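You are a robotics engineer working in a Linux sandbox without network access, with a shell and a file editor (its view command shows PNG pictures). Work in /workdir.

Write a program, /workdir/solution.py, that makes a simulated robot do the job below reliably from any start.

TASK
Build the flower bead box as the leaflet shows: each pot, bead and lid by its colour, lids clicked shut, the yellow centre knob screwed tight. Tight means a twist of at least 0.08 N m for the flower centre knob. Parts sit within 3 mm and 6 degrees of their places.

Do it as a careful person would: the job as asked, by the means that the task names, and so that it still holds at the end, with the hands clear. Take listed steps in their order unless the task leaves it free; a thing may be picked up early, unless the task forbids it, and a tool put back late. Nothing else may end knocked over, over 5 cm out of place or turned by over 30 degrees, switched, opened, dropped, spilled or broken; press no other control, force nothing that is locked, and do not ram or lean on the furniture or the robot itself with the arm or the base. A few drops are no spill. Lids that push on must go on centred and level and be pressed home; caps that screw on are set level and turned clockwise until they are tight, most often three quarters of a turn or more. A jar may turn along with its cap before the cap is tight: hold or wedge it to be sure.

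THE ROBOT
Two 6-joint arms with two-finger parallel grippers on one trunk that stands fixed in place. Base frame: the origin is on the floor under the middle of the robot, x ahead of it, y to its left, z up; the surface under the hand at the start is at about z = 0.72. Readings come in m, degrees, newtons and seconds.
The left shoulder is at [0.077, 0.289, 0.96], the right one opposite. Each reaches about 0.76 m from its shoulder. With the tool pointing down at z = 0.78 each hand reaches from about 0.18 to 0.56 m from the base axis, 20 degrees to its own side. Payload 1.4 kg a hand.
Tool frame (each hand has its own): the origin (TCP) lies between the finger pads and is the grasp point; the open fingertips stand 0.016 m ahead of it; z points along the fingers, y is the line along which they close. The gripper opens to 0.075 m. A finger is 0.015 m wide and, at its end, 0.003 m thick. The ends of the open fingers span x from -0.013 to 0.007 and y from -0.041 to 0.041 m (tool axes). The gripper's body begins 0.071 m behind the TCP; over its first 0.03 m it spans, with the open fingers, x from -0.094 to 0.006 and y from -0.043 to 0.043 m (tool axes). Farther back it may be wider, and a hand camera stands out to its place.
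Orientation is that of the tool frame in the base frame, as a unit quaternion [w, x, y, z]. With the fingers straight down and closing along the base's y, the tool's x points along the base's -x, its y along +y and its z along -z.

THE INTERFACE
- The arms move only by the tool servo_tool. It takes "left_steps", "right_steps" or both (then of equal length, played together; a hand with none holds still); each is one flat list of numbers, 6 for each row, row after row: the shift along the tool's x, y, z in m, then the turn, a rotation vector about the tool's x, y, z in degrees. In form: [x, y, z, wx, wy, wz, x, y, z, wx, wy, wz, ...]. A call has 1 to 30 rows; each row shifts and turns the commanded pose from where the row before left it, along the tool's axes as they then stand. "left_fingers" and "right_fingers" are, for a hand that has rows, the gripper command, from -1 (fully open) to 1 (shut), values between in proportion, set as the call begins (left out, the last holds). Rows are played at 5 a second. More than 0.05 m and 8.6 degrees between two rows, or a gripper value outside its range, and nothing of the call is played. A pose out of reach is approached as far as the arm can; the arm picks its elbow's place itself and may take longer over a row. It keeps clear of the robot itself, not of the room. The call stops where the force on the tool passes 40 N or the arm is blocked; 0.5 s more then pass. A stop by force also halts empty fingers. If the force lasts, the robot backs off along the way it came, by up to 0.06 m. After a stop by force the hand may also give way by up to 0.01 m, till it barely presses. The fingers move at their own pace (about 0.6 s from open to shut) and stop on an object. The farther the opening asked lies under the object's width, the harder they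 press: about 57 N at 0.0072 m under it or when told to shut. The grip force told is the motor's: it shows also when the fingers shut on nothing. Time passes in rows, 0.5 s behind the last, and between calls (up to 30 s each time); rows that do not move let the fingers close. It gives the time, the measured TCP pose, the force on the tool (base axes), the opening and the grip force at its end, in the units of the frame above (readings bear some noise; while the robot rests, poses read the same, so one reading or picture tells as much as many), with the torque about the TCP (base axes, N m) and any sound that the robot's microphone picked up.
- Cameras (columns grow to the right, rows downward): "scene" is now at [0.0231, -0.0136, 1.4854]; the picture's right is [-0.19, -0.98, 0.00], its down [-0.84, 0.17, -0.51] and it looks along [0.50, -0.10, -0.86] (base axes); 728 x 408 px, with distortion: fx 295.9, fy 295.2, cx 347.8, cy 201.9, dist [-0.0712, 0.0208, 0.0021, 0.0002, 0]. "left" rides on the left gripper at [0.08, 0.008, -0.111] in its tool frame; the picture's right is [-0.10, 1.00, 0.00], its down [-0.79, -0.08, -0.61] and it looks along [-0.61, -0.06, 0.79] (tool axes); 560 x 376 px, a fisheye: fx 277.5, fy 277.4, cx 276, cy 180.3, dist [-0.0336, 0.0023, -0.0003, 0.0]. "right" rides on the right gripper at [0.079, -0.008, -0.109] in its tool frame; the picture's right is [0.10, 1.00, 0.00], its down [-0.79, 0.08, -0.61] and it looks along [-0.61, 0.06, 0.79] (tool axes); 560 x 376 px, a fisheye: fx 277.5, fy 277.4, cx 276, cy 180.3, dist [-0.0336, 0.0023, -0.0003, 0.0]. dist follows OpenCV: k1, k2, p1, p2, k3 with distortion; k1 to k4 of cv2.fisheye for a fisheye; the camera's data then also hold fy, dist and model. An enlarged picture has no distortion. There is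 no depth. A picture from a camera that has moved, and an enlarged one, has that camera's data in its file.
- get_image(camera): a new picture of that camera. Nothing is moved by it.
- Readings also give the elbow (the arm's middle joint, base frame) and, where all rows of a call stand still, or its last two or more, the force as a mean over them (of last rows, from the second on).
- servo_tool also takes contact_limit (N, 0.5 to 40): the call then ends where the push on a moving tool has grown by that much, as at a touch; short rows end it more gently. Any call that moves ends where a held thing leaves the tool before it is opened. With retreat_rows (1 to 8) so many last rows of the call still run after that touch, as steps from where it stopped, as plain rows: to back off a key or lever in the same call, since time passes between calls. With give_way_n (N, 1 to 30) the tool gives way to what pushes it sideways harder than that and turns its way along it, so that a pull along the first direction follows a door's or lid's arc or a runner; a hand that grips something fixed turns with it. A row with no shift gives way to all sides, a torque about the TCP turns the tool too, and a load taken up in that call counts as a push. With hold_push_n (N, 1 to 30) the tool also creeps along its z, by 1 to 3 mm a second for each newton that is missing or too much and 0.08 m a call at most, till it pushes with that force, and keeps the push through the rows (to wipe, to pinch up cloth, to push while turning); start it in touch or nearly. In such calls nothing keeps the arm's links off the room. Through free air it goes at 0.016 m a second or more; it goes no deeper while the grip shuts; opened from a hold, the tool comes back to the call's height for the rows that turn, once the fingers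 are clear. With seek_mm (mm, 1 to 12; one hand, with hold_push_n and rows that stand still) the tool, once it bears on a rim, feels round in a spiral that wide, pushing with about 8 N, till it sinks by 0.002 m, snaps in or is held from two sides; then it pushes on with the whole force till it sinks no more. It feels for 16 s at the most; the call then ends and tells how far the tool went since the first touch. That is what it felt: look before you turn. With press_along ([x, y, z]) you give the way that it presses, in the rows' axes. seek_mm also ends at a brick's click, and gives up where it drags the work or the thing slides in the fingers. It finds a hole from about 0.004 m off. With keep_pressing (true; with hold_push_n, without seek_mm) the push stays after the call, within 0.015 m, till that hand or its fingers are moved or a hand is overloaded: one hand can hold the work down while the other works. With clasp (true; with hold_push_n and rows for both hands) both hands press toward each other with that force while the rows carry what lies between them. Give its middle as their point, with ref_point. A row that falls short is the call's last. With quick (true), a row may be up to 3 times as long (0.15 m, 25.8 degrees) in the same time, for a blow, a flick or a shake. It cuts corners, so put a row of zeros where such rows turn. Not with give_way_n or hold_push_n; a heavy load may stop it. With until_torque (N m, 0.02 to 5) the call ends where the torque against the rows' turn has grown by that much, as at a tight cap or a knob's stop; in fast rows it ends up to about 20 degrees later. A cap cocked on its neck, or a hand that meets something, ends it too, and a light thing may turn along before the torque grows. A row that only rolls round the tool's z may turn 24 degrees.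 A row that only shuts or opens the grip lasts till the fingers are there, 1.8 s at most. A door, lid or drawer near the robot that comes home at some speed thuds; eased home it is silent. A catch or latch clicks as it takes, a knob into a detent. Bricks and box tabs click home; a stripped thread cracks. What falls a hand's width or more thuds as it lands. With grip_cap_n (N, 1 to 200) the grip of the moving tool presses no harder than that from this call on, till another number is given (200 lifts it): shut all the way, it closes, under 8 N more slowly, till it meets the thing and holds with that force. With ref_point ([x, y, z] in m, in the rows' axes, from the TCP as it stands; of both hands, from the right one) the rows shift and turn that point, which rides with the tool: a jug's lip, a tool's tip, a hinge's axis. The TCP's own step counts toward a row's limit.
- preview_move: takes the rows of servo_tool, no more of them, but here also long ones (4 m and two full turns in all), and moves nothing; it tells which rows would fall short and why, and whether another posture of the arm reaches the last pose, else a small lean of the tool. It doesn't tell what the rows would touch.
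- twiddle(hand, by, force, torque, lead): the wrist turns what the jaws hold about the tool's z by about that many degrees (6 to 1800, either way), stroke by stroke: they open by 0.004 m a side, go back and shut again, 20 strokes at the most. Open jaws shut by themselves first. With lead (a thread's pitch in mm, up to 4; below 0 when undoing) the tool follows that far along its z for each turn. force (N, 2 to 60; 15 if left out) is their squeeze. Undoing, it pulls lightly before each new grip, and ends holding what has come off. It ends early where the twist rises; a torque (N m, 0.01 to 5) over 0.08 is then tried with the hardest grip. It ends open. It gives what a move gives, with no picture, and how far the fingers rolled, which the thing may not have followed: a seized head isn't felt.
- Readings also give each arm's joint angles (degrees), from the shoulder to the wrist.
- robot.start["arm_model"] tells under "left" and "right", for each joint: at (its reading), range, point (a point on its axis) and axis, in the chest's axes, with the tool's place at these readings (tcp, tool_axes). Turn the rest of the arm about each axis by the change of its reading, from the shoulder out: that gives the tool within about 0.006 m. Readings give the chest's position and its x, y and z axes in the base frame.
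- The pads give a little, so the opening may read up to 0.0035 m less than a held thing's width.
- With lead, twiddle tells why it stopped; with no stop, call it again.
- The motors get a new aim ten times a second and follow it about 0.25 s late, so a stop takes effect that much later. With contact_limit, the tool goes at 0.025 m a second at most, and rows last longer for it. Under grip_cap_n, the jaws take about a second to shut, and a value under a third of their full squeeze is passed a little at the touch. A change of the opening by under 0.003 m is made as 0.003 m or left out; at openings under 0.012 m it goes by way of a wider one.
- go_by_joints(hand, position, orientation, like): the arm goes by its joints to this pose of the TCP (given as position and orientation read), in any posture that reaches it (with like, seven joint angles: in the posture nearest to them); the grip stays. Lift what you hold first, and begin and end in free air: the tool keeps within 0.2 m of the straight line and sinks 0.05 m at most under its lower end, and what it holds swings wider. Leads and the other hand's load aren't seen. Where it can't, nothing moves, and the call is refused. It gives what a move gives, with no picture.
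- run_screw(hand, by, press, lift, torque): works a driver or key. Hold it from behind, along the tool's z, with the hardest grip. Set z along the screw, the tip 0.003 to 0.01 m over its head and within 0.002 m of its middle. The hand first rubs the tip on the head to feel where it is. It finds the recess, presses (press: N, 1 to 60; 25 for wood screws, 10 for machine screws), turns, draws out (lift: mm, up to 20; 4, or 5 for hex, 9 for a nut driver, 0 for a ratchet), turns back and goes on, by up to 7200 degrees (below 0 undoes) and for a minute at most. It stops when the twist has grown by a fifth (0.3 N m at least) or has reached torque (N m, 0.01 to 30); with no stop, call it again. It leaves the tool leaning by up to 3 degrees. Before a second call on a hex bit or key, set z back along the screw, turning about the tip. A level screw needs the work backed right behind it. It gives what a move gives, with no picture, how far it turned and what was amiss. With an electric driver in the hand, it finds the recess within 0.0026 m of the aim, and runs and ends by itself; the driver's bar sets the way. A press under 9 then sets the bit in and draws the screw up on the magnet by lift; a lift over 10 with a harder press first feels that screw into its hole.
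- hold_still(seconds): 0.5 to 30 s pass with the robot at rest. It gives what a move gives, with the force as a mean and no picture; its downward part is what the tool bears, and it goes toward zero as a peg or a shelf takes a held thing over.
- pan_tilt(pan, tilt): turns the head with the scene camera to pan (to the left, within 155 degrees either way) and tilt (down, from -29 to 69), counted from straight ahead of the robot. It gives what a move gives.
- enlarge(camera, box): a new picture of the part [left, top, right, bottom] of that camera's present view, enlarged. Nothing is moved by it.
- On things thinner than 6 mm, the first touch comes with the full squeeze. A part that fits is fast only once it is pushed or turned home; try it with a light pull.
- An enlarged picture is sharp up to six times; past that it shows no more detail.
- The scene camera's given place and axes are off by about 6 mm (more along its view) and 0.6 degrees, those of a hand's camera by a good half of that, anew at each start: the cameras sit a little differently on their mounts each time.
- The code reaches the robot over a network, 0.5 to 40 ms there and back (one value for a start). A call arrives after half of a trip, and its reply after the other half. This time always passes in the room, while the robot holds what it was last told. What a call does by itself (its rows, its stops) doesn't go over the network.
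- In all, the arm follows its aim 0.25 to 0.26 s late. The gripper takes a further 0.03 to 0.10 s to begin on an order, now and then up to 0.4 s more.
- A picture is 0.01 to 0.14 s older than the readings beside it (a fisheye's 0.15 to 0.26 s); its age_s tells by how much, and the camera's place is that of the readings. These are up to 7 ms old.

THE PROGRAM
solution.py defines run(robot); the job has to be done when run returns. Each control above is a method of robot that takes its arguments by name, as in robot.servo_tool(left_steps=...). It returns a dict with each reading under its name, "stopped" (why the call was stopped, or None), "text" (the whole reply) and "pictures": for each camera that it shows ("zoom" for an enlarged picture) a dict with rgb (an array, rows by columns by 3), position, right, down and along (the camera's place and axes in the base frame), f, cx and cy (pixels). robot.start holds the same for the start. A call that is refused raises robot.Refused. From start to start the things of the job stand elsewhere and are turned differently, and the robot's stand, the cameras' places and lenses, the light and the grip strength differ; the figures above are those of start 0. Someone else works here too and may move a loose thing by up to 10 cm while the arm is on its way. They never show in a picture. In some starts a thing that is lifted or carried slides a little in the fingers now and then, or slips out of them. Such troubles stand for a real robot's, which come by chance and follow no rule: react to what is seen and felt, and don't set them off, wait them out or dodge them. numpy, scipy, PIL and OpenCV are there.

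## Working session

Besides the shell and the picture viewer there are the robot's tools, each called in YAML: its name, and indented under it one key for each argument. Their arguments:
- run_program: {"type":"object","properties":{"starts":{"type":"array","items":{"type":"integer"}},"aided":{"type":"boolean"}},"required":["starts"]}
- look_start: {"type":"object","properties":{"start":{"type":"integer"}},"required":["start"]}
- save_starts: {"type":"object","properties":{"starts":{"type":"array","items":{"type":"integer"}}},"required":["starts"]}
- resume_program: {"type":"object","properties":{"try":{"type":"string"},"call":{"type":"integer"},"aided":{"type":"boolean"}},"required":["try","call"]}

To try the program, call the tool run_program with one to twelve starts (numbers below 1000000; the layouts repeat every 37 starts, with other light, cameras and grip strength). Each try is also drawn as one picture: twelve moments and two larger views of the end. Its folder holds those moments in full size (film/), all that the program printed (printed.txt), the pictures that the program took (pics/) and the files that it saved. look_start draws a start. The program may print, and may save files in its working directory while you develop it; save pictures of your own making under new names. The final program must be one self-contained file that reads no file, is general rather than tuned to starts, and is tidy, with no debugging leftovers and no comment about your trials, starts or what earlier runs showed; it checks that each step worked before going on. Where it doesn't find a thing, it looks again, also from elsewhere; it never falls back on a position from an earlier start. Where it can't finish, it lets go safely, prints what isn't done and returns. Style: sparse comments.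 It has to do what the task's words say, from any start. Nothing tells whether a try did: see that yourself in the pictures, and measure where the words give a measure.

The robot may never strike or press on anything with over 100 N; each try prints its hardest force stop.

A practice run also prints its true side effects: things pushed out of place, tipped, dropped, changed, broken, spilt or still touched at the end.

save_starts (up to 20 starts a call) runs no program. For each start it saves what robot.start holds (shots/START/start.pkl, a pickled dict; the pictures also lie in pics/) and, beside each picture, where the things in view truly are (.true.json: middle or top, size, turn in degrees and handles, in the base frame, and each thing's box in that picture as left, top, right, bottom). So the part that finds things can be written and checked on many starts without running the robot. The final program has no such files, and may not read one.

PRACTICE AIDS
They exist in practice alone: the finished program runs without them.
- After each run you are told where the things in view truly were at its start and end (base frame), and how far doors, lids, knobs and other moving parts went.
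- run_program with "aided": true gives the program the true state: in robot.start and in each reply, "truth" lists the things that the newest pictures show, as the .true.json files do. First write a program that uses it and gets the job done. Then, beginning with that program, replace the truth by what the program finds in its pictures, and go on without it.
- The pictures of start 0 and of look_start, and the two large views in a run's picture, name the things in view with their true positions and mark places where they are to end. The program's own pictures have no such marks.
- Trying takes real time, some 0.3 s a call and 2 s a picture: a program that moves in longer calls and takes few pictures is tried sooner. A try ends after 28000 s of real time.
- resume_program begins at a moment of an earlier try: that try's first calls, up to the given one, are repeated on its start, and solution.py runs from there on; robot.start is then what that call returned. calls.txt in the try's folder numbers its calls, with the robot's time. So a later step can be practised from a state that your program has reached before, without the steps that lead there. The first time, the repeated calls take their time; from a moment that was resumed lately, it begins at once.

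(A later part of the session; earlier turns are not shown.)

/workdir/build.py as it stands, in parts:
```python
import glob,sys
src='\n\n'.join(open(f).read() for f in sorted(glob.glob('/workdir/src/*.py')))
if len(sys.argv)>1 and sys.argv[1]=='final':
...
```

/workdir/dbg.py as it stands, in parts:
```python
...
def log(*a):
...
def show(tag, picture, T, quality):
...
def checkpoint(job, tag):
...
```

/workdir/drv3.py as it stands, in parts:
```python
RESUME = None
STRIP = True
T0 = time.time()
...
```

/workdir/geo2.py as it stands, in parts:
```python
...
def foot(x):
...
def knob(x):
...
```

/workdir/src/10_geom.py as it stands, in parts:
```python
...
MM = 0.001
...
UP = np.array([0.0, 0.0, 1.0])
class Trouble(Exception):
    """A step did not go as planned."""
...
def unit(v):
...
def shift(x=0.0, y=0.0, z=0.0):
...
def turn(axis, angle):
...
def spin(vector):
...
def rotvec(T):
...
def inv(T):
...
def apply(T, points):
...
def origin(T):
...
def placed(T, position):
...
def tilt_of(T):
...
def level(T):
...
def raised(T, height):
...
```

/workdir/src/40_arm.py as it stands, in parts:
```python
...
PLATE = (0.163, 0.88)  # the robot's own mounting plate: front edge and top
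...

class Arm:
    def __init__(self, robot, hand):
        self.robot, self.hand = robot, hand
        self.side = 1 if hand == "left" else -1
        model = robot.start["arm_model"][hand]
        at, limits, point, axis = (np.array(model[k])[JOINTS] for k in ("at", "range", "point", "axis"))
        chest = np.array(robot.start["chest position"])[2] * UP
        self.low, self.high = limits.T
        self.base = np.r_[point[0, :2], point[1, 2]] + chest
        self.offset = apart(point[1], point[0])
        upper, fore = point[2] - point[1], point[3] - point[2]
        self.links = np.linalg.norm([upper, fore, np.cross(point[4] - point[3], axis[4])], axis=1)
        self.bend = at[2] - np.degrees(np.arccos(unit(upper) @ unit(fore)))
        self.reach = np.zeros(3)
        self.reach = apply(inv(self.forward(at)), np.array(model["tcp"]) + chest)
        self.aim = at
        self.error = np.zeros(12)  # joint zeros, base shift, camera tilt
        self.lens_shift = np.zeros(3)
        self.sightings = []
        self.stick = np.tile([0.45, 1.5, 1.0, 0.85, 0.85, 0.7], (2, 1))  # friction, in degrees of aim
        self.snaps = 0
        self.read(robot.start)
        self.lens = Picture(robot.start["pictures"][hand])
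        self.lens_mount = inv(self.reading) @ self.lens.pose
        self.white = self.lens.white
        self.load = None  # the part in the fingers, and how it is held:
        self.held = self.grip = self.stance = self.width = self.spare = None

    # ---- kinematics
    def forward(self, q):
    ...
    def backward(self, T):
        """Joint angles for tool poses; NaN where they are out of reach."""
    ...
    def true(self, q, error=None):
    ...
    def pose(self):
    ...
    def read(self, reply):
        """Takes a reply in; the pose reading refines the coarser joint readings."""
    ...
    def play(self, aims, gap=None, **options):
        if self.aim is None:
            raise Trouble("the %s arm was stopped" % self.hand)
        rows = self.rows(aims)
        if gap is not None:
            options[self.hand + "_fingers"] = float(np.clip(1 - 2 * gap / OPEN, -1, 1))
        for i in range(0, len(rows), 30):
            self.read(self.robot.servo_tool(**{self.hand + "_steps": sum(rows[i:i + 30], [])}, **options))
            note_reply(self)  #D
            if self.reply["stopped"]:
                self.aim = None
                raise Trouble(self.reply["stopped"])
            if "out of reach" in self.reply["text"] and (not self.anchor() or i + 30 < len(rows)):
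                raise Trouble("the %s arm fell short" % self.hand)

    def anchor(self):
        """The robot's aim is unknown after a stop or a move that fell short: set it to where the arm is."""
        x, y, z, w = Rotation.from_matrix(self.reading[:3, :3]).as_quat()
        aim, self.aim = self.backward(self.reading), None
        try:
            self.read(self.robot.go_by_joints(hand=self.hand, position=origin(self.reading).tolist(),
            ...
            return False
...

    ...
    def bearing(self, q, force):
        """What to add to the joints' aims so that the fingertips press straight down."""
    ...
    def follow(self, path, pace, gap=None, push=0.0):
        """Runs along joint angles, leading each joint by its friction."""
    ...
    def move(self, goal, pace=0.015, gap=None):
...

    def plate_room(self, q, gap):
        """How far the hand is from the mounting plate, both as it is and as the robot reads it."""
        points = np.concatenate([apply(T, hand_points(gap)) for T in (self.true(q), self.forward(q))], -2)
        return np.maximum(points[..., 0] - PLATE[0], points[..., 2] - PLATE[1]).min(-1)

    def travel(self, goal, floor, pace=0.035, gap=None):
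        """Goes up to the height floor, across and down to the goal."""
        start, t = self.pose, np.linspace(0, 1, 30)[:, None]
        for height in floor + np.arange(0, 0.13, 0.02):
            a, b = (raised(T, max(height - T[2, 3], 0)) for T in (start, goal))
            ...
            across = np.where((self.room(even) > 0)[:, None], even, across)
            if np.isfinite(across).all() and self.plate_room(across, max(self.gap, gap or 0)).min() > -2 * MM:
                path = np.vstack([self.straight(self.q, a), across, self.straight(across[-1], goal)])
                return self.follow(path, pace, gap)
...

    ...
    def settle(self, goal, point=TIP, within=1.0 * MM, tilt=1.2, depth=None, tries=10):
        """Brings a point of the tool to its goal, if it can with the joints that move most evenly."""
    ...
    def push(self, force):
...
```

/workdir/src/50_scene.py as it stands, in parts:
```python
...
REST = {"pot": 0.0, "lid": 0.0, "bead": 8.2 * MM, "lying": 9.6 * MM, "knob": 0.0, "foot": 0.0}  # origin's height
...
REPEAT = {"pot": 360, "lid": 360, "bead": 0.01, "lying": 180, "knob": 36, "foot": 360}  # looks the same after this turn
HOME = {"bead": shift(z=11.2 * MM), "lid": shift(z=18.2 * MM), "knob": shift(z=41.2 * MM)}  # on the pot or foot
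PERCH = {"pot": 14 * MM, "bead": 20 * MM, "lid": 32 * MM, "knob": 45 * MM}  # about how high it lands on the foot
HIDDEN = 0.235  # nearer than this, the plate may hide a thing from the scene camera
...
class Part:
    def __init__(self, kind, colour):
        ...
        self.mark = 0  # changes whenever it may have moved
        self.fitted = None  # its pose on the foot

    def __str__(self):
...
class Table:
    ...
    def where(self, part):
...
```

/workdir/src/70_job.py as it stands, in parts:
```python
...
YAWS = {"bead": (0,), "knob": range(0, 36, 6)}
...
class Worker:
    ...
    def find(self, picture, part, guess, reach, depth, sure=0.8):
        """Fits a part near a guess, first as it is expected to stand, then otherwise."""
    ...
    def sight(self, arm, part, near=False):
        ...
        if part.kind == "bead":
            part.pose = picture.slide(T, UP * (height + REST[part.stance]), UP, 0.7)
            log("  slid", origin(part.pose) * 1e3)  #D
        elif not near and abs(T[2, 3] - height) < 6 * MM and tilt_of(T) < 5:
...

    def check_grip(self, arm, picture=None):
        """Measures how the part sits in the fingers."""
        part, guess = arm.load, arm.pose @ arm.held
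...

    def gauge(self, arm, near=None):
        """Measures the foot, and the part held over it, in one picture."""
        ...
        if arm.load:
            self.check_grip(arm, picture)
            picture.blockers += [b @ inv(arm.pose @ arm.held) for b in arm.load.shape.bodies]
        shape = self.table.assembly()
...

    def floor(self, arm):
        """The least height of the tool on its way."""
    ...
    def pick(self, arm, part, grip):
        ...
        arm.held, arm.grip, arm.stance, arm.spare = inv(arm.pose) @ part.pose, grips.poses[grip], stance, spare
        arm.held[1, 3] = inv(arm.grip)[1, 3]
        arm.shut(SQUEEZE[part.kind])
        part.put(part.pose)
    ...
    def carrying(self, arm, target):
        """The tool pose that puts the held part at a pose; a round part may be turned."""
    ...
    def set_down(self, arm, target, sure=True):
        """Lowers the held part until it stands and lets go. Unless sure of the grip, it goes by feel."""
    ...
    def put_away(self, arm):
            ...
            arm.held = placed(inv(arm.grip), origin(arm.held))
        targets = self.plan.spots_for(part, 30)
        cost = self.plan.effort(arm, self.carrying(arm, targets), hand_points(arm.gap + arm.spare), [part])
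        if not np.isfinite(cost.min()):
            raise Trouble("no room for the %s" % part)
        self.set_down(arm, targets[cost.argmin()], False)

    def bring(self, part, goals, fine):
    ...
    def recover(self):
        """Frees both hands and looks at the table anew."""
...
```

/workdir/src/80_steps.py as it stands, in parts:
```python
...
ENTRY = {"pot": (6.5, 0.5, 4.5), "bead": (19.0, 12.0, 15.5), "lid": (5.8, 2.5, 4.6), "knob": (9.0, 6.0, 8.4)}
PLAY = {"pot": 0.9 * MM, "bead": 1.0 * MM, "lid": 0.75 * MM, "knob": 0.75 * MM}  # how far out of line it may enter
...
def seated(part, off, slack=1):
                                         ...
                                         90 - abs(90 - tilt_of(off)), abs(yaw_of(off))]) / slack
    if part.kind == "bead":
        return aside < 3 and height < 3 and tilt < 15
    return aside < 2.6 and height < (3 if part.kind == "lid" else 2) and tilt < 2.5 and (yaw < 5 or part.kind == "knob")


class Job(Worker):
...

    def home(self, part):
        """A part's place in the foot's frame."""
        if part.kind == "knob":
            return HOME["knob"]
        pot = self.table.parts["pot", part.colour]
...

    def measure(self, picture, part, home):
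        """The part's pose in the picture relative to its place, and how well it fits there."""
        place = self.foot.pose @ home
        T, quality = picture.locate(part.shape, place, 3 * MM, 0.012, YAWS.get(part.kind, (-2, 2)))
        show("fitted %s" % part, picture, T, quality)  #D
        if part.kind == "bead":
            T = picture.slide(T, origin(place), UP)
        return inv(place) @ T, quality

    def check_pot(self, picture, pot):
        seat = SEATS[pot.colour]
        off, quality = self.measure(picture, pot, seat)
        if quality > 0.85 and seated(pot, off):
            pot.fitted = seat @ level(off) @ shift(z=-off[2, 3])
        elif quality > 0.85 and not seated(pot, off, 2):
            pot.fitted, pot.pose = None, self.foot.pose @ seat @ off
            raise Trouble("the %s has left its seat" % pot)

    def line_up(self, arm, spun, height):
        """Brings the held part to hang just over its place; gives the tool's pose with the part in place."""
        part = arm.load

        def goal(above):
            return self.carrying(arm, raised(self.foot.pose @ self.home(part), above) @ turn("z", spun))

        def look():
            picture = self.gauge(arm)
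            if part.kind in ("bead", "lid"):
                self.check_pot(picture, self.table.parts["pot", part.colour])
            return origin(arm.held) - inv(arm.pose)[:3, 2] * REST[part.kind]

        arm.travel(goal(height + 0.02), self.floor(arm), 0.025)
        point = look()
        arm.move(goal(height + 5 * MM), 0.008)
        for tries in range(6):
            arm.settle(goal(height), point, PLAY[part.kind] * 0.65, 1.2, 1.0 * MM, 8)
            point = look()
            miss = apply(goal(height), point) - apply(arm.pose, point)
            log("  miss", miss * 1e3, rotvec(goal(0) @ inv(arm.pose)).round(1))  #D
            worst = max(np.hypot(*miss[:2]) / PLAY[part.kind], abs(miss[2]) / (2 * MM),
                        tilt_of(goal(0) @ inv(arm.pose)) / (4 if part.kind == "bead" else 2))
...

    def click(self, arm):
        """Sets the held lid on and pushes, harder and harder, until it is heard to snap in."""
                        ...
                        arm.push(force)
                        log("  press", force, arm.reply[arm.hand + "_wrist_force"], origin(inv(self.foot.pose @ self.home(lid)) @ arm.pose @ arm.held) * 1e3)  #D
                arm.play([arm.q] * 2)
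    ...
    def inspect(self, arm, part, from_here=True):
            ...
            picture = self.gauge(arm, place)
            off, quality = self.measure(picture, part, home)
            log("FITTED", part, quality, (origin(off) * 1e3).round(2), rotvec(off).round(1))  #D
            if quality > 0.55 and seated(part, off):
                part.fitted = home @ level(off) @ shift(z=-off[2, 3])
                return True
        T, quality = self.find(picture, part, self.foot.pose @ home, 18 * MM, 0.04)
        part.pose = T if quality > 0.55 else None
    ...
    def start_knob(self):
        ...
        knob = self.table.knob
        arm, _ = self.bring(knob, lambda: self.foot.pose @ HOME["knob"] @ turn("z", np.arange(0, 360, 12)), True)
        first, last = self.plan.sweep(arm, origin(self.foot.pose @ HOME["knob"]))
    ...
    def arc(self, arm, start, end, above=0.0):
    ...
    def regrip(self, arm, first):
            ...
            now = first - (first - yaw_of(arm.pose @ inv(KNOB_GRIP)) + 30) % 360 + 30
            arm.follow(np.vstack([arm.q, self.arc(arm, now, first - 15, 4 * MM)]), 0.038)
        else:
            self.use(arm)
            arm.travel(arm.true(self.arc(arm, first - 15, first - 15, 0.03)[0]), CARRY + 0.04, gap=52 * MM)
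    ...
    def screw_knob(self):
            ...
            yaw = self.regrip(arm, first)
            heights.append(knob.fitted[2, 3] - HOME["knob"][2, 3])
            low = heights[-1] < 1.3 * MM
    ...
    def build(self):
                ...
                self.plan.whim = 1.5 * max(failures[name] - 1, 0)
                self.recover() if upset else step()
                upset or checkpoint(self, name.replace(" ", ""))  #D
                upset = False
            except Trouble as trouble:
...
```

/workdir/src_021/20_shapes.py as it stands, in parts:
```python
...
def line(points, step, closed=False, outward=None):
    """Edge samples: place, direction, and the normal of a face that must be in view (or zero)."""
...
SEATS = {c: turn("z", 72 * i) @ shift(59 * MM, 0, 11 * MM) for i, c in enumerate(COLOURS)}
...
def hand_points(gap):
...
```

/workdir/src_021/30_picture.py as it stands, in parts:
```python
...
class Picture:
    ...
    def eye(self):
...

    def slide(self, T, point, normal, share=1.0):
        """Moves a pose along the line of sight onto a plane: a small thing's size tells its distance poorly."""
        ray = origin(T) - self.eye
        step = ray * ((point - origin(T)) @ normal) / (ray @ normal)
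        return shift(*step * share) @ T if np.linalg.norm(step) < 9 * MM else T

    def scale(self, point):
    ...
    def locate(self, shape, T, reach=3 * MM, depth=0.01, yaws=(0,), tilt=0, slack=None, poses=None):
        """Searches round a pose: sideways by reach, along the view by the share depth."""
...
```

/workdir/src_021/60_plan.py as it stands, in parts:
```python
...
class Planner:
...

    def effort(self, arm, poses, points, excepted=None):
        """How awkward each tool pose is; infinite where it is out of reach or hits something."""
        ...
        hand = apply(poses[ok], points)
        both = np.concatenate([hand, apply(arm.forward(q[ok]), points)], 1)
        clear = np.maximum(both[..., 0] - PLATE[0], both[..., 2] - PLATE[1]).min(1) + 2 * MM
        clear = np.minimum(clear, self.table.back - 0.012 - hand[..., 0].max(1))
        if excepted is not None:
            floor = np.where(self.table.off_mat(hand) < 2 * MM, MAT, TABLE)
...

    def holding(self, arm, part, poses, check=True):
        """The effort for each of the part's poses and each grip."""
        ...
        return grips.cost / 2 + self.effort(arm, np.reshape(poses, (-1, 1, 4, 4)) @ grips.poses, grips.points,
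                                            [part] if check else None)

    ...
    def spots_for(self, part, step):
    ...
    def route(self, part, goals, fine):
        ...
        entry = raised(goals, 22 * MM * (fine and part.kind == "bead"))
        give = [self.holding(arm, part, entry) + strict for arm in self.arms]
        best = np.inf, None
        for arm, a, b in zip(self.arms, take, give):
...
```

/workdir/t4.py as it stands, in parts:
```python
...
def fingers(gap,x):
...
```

```bash
cd /workdir && cp -r src src_023 && python3 - <<'E'
import re
def sub(f,a,b,n=1):
    p='/workdir/src/'+f; s=open(p).read(); assert s.count(a)==n,(f,a,s.count(a)); open(p,'w').write(s.replace(a,b))
# picture.slide
sub('30_picture.py','''    def slide(self, T, point, normal, share=1.0):
        """Moves a pose along the line of sight onto a plane: a small thing's size tells its distance poorly."""
        ray = origin(T) - self.eye
        step = ray * ((point - origin(T)) @ normal) / (ray @ normal)
        return shift(*step * share) @ T if np.linalg.norm(step) < 9 * MM else T
''','''    def slide(self, T, height, doubt=0.0):
        """Moves a pose along the line of sight towards its height: a bead's size tells its distance poorly."""
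        ray = origin(T) - self.eye
        step = ray * (height - T[2, 3]) / ray[2]
        own = 0.06 * np.linalg.norm(ray) * ray[2]
        return shift(*step * own ** 2 / (own ** 2 + doubt ** 2)) @ T if np.linalg.norm(step) < 9 * MM else T
''')
# anchor
sub('40_arm.py','''            if "out of reach" in self.reply["text"] and (not self.anchor() or i + 30 < len(rows)):
                raise Trouble("the %s arm fell short" % self.hand)
''','''            if "out of reach" in self.reply["text"]:
                self.aim = None
                if not self.anchor() or i + 30 < len(rows):
                    raise Trouble("the %s arm fell short" % self.hand)
''')
sub('40_arm.py','''        """The robot's aim is unknown after a stop or a move that fell short: set it to where the arm is."""''',
'''        """Sets the robot's aim to where the arm is. It drifts, and is unknown after a stop."""''')
sub('40_arm.py','aim, self.aim = self.backward(self.reading), None','aim = self.backward(self.reading)')
sub('40_arm.py','''        start, t = self.pose, np.linspace(0, 1, 30)[:, None]
''','''        self.anchor()
        start, t = self.pose, np.linspace(0, 1, 30)[:, None]
''')
sub('40_arm.py','''        points = np.concatenate([apply(T, hand_points(gap)) for T in (self.true(q), self.forward(q))], -2)
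        return np.maximum(points[..., 0] - PLATE[0], points[..., 2] - PLATE[1]).min(-1)
''','''        return np.minimum(*(off_plate(apply(T, points)) for T in (self.true(q), self.forward(q))))
''')
sub('40_arm.py','def plate_room(self, q, gap):','def plate_room(self, q, points):')
sub('40_arm.py','''            if np.isfinite(across).all() and self.plate_room(across, max(self.gap, gap or 0)).min() > -2 * MM:
''','''            if self.plate_room(across, hand_points(max(self.gap, gap or 0))).min() > -2 * MM:
''')
sub('40_arm.py','''class Arm:
''','''def off_plate(points):
    return np.maximum(points[..., 0] - PLATE[0], points[..., 2] - PLATE[1]).min(-1)


class Arm:
''')
sub('40_arm.py','''        self.held = self.grip = self.stance = self.width = self.spare = None
''','''        self.held = self.trust = self.grip = self.stance = self.width = self.spare = None
''')
# planner
sub('60_plan.py','def effort(self, arm, poses, points, excepted=None):','def effort(self, arm, poses, points, excepted=None, push=0):')
sub('60_plan.py','''        both = np.concatenate([hand, apply(arm.forward(q[ok]), points)], 1)
        clear = np.maximum(both[..., 0] - PLATE[0], both[..., 2] - PLATE[1]).min(1) + 2 * MM
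        clear = np.minimum(clear, self.table.back - 0.012 - hand[..., 0].max(1))
''','''        clear = np.minimum(arm.plate_room(q[ok], points) + 2 * MM, self.table.back - 0.012 - hand[..., 0].max(1))
        if push:
            cost[ok] += 8 * (off_plate(apply(arm.forward(q[ok] + arm.bearing(q[ok], push)), points)) < 0)
''')
sub('60_plan.py','''    def holding(self, arm, part, poses, check=True):''','''    def holding(self, arm, part, poses, check=True, push=0):''')
sub('60_plan.py','''[part] if check else None)''','''[part] if check else None, push)''')
sub('60_plan.py','''        give = [self.holding(arm, part, entry) + strict for arm in self.arms]
''','''        give = [self.holding(arm, part, entry, push=28 * (fine and part.kind == "lid")) + strict for arm in self.arms]
''')
# job
sub('70_job.py','''            part.pose = picture.slide(T, UP * (height + REST[part.stance]), UP, 0.7)
''','''            part.pose = picture.slide(T, height + REST[part.stance], 1.2 * MM)
''')
sub('70_job.py','''    def check_grip(self, arm, picture=None):
        """Measures how the part sits in the fingers."""''','''    def check_grip(self, arm, picture=None, weight=1.0):
        """Measures how the part sits in the fingers. Unless it has slid, its distance and turn are averaged."""''')
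sub('70_job.py','''        if part.kind == "bead":
            T = picture.slide(T, origin(guess), np.cross(arm.pose[:3, 1], UP))
        log("  in hand moved", origin(inv(arm.pose) @ T) * 1e3 - origin(arm.held) * 1e3, rotvec(inv(guess) @ T).round(1), "gap", arm.gap * 1e3)  #D
        arm.held = inv(arm.pose) @ T
''','''        ray, step, turned = unit(origin(T) - picture.eye), origin(T) - origin(guess), rotvec(T @ inv(guess))
        steady = np.linalg.norm(np.cross(ray, step)) < 0.9 * MM and abs(ray @ step) < 4.5 * MM
        arm.trust = arm.trust * steady + weight
        back = 1 - weight / arm.trust
        log("  in hand moved along", ray @ step * 1e3, "across", np.linalg.norm(np.cross(ray, step)) * 1e3, turned.round(1), "trust", arm.trust, "gap", arm.gap * 1e3)  #D
        T = placed(spin(-back * turned * (np.linalg.norm(turned) < 4)) @ T, origin(T) - back * ray * (ray @ step))
        arm.held = inv(arm.pose) @ T
''')
sub('70_job.py','''            self.check_grip(arm, picture)
''','''            self.check_grip(arm, picture, weight)
''')
sub('70_job.py','def gauge(self, arm, near=None):','def gauge(self, arm, near=None, weight=1.0):')
sub('70_job.py','''        arm.held[1, 3] = inv(arm.grip)[1, 3]
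''','''        arm.held[1, 3], arm.trust = inv(arm.grip)[1, 3], 0.7
''')
sub('70_job.py','''        targets = self.plan.spots_for(part, 30)
        cost = self.plan.effort(arm, self.carrying(arm, targets), hand_points(arm.gap + arm.spare), [part])
        if not np.isfinite(cost.min()):
            raise Trouble("no room for the %s" % part)
        self.set_down(arm, targets[cost.argmin()], False)
''','''        for height in (0, 3 * MM, 6 * MM):
            targets = raised(self.plan.spots_for(part, 30), height)
            cost = self.plan.effort(arm, self.carrying(arm, targets), hand_points(arm.gap + arm.spare), [part])
            if np.isfinite(cost.min()):
                return self.set_down(arm, targets[cost.argmin()], False)
        raise Trouble("no room for the %s" % part)
''')
# scene
sub('50_scene.py','''HOME = {"bead": shift(z=11.2 * MM), "lid": shift(z=18.2 * MM), "knob": shift(z=41.2 * MM)}  # on the pot or foot
''','''HOME = {"pot": 0.0, "bead": 11.2 * MM, "lid": 18.2 * MM, "knob": 41.2 * MM, "foot": 0.0}  # above its seat or the table
''')
sub('50_scene.py','''        self.fitted = None  # its pose on the foot
''','''        self.home = SEATS.get(colour, np.eye(4)) @ shift(z=HOME[kind])  # its place in the foot's frame
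        self.fitted = None  # its pose on the foot
''')
# steps
f='80_steps.py'
s=open('/workdir/src/'+f).read()
a=s.index('    def home(self, part):'); b=s.index('    def click(self, arm):')
s=s[:a]+'''    def measure(self, picture, part, home):
        """The part's pose in the picture relative to a place on the foot, and how well it fits there."""
        place = self.foot.pose @ home
        T, quality = picture.locate(part.shape, place, 3 * MM, 0.012, YAWS.get(part.kind, (-2, 2)))
        show("fitted %s" % part, picture, T, quality)  #D
        if part.kind == "bead":
            T = picture.slide(T, place[2, 3])
        return inv(place) @ T, quality

    def check_pot(self, picture, pot):
        place = self.table.where(pot)
        T, quality = picture.locate(pot.shape, place, 3 * MM, 0, (-2, 2), slack=(2e-3, 2e-3, 3e-5, 0.05, 0.05, 2))
        show("seated %s" % pot, picture, T, quality)  #D
        if quality < 0.66:
            pot.fitted, pot.pose = None, place
            raise Trouble("the %s has left its seat" % pot)

    def line_up(self, arm, spun, height, aside):
        """Brings the held part to hang just over its place; gives the tool's pose with the part in place."""
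        part = arm.load

        def goal(above):
            return self.carrying(arm, raised(self.foot.pose @ part.home, above) @ turn("z", spun)) @ shift(aside)

        def underside():
            return origin(arm.held) - inv(arm.pose)[:3, 2] * REST[part.kind]

        arm.travel(goal(height + 0.02), self.floor(arm), 0.025)
        picture = self.gauge(arm)
        if part.kind in ("bead", "lid"):
            self.check_pot(picture, self.table.parts["pot", part.colour])
        arm.move(goal(height + 5 * MM), 0.008)
        for tries in range(6):
            arm.settle(goal(height), underside(), PLAY[part.kind] * 0.65, 1.2, 1.0 * MM, 8)
            self.gauge(arm, weight=0.3)
            miss = apply(goal(height), underside()) - apply(arm.pose, underside())
            log("  miss", miss * 1e3, rotvec(goal(0) @ inv(arm.pose)).round(1))  #D
            worst = max(np.hypot(*miss[:2]) / PLAY[part.kind], abs(miss[2]) / (2 * MM),
                        tilt_of(goal(0) @ inv(arm.pose)) / (4 if part.kind == "bead" else 2))
            if worst < 1 + 0.1 * tries:
                return goal(0), underside()
            if tries % 2:
                arm.anchor()
        raise Trouble("the %s does not line up" % part)

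    def insert(self, arm, spun):
        """Lowers the held part into its place in short steps, keeping in line."""
        part = arm.load
        entry, end, needed = np.array(ENTRY[part.kind]) * MM
        for aside in np.array([0, 1.1, -1.1]) * PLAY[part.kind]:  # its distance from the camera is the least sure
            goal, point = self.line_up(arm, spun, entry + (3.5 if part.kind == "bead" else 2.5) * MM, aside)
            friction = arm.stick.copy()
            for height in np.linspace(entry, end, int((entry - end) / (2.5 * MM)) + 2):
                arm.settle(raised(goal, height), point, 0.7 * MM, 2.0, 1.0 * MM, 3)
                if (apply(arm.pose, point) - apply(goal, point))[2] > height + 3 * MM:
                    break
            if (apply(arm.pose, point) - apply(goal, point))[2] > needed - MM:
                arm.push(3)
            arm.stick = friction
            self.gauge(arm, weight=0.3)
            off = origin(inv(self.foot.pose @ part.home) @ arm.pose @ arm.held)
            log("  sunk", off * 1e3, "by arm", (apply(arm.pose, point) - apply(goal, point)) * 1e3)  #D
            if off[2] < needed and np.hypot(*off[:2]) < 3 * MM:
                return
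            arm.move(raised(arm.pose, 0.02), 0.008)
        raise Trouble("the %s does not go in" % part)

'''+s[b:]
s=s.replace('self.home(lid)','lid.home').replace('self.home(part)','part.home').replace('HOME["knob"][2, 3]','HOME["knob"]').replace('@ HOME["knob"]','@ knob.home')
open('/workdir/src/'+f,'w').write(s)
sub(f,'''        home = part.home
        place = origin(self.foot.pose @ home)
''','''        place = origin(self.foot.pose @ part.home)
''')
sub(f,'''self.measure(picture, part, home)
''','''self.measure(picture, part, part.home)
''')
sub(f,'part.fitted = home @ level(off) @ shift(z=-off[2, 3])','part.fitted = part.home')
sub(f,'self.find(picture, part, self.foot.pose @ home, 18','self.find(picture, part, self.foot.pose @ part.home, 18')
sub(f,'''            arm.follow(np.vstack([arm.q, self.arc(arm, now, first - 15, 4 * MM)]), 0.038)
''','''            arm.follow(np.vstack([arm.q, self.arc(arm, now, first - 15, 4 * MM)]), 0.038)
            arm.anchor()
''')
sub(f,'''                self.recover() if upset else step()
                upset or checkpoint(self, name.replace(" ", ""))  #D
''','''                if upset:
                    self.recover()
                else:
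                    step()
                    checkpoint(self, name.replace(" ", ""))  #D
''')
E
sed -i 's/^STRIP = True/STRIP = False/' drv3.py; python3 build.py drv3.py; grep -n "HOME\|\.slide(\|plate_room" src/*.py | cut -c1-170; cat t8.py | head -30
```

```text
1783 lines
src/40_arm.py:250:    def plate_room(self, q, points):
src/40_arm.py:264:            if self.plate_room(across, hand_points(max(self.gap, gap or 0))).min() > -2 * MM:
src/50_scene.py:6:HOME = {"pot": 0.0, "bead": 11.2 * MM, "lid": 18.2 * MM, "knob": 41.2 * MM, "foot": 0.0}  # above its seat or the table
src/50_scene.py:22:        self.home = SEATS.get(colour, np.eye(4)) @ shift(z=HOME[kind])  # its place in the foot's frame
src/60_plan.py:56:        clear = np.minimum(arm.plate_room(q[ok], points) + 2 * MM, self.table.back - 0.012 - hand[..., 0].max(1))
src/70_job.py:100:            part.pose = picture.slide(T, height + REST[part.stance], 1.2 * MM)
src/80_steps.py:62:            T = picture.slide(T, place[2, 3])
src/80_steps.py:248:            heights.append(knob.fitted[2, 3] - HOME["knob"])
from lib import *
import lib
lib.show=lambda *a:0
class Rb: pass
for s in map(int,sys.argv[1:]):
    rb=Rb(); rb.start=pickle.load(open(f'shots/{s}/start.pkl','rb')); job=Job(rb); t=job.table
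    D=pickle.load(open(f'runs/012_start{s}/out.pkl','rb')); t.lens=Picture(D['full']); t.find_mat(t.lens)
    pics=[Picture(D[i],t.lens.white) for i in range(3)]; print(t.find_foot(pics),origin(t.foot.pose))
    for p,T in t.find_loose(pics).items(): p.put(T)
    x=min(0.335,t.front-0.098) if t.front>0.385 else t.front+0.068
    site=shift(x,0,t.surface((x,0))); t0=time.time()
    T=job.plan.route(t.foot,site@turn('z',np.array([0,72])),False)[2]; t.foot.pose=T
    print([job.plan.sweep(a,origin(T@HOME['knob'])) for a in job.arms],[len(job.plan.views(a,origin(T@SEATS['red'])+[0,0,0.03],((0, -20), (70, -10), (-70, -10)), 0.15)) for a in job.arms])
    for c in COLOURS:
        p=t.parts['bead',c]
        if p.pose is None: continue
        keep=p.pose; p.pose=raised(keep,1.4*MM)@turn('z',np.random.uniform(0,180))@turn('y',90)
        w=raised(job.plan.spots_for(p,30),0.5*MM); w=np.vstack([w@turn('y',a) for a in (-TIP_UP,TIP_UP)])
        try: job.plan.route(p,w,False)
        except Trouble as e: print(e,origin(keep))
        p.pose=keep
    print(time.time()-t0)
```

```bash
cd /workdir && python3 -m pyflakes solution.py 2>&1 | head; grep -n "knob\.home\|knob = " src/80_steps.py
```

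```text
python3.13: No module named pyflakes
181:        knob = self.table.knob
182:        arm, _ = self.bring(knob, lambda: self.foot.pose @ knob.home @ turn("z", np.arange(0, 360, 12)), True)
183:        first, last = self.plan.sweep(arm, origin(self.foot.pose @ knob.home))
194:        knob = self.table.knob
238:        knob = self.table.knob
241:        centre = origin(self.foot.pose @ knob.home)
```

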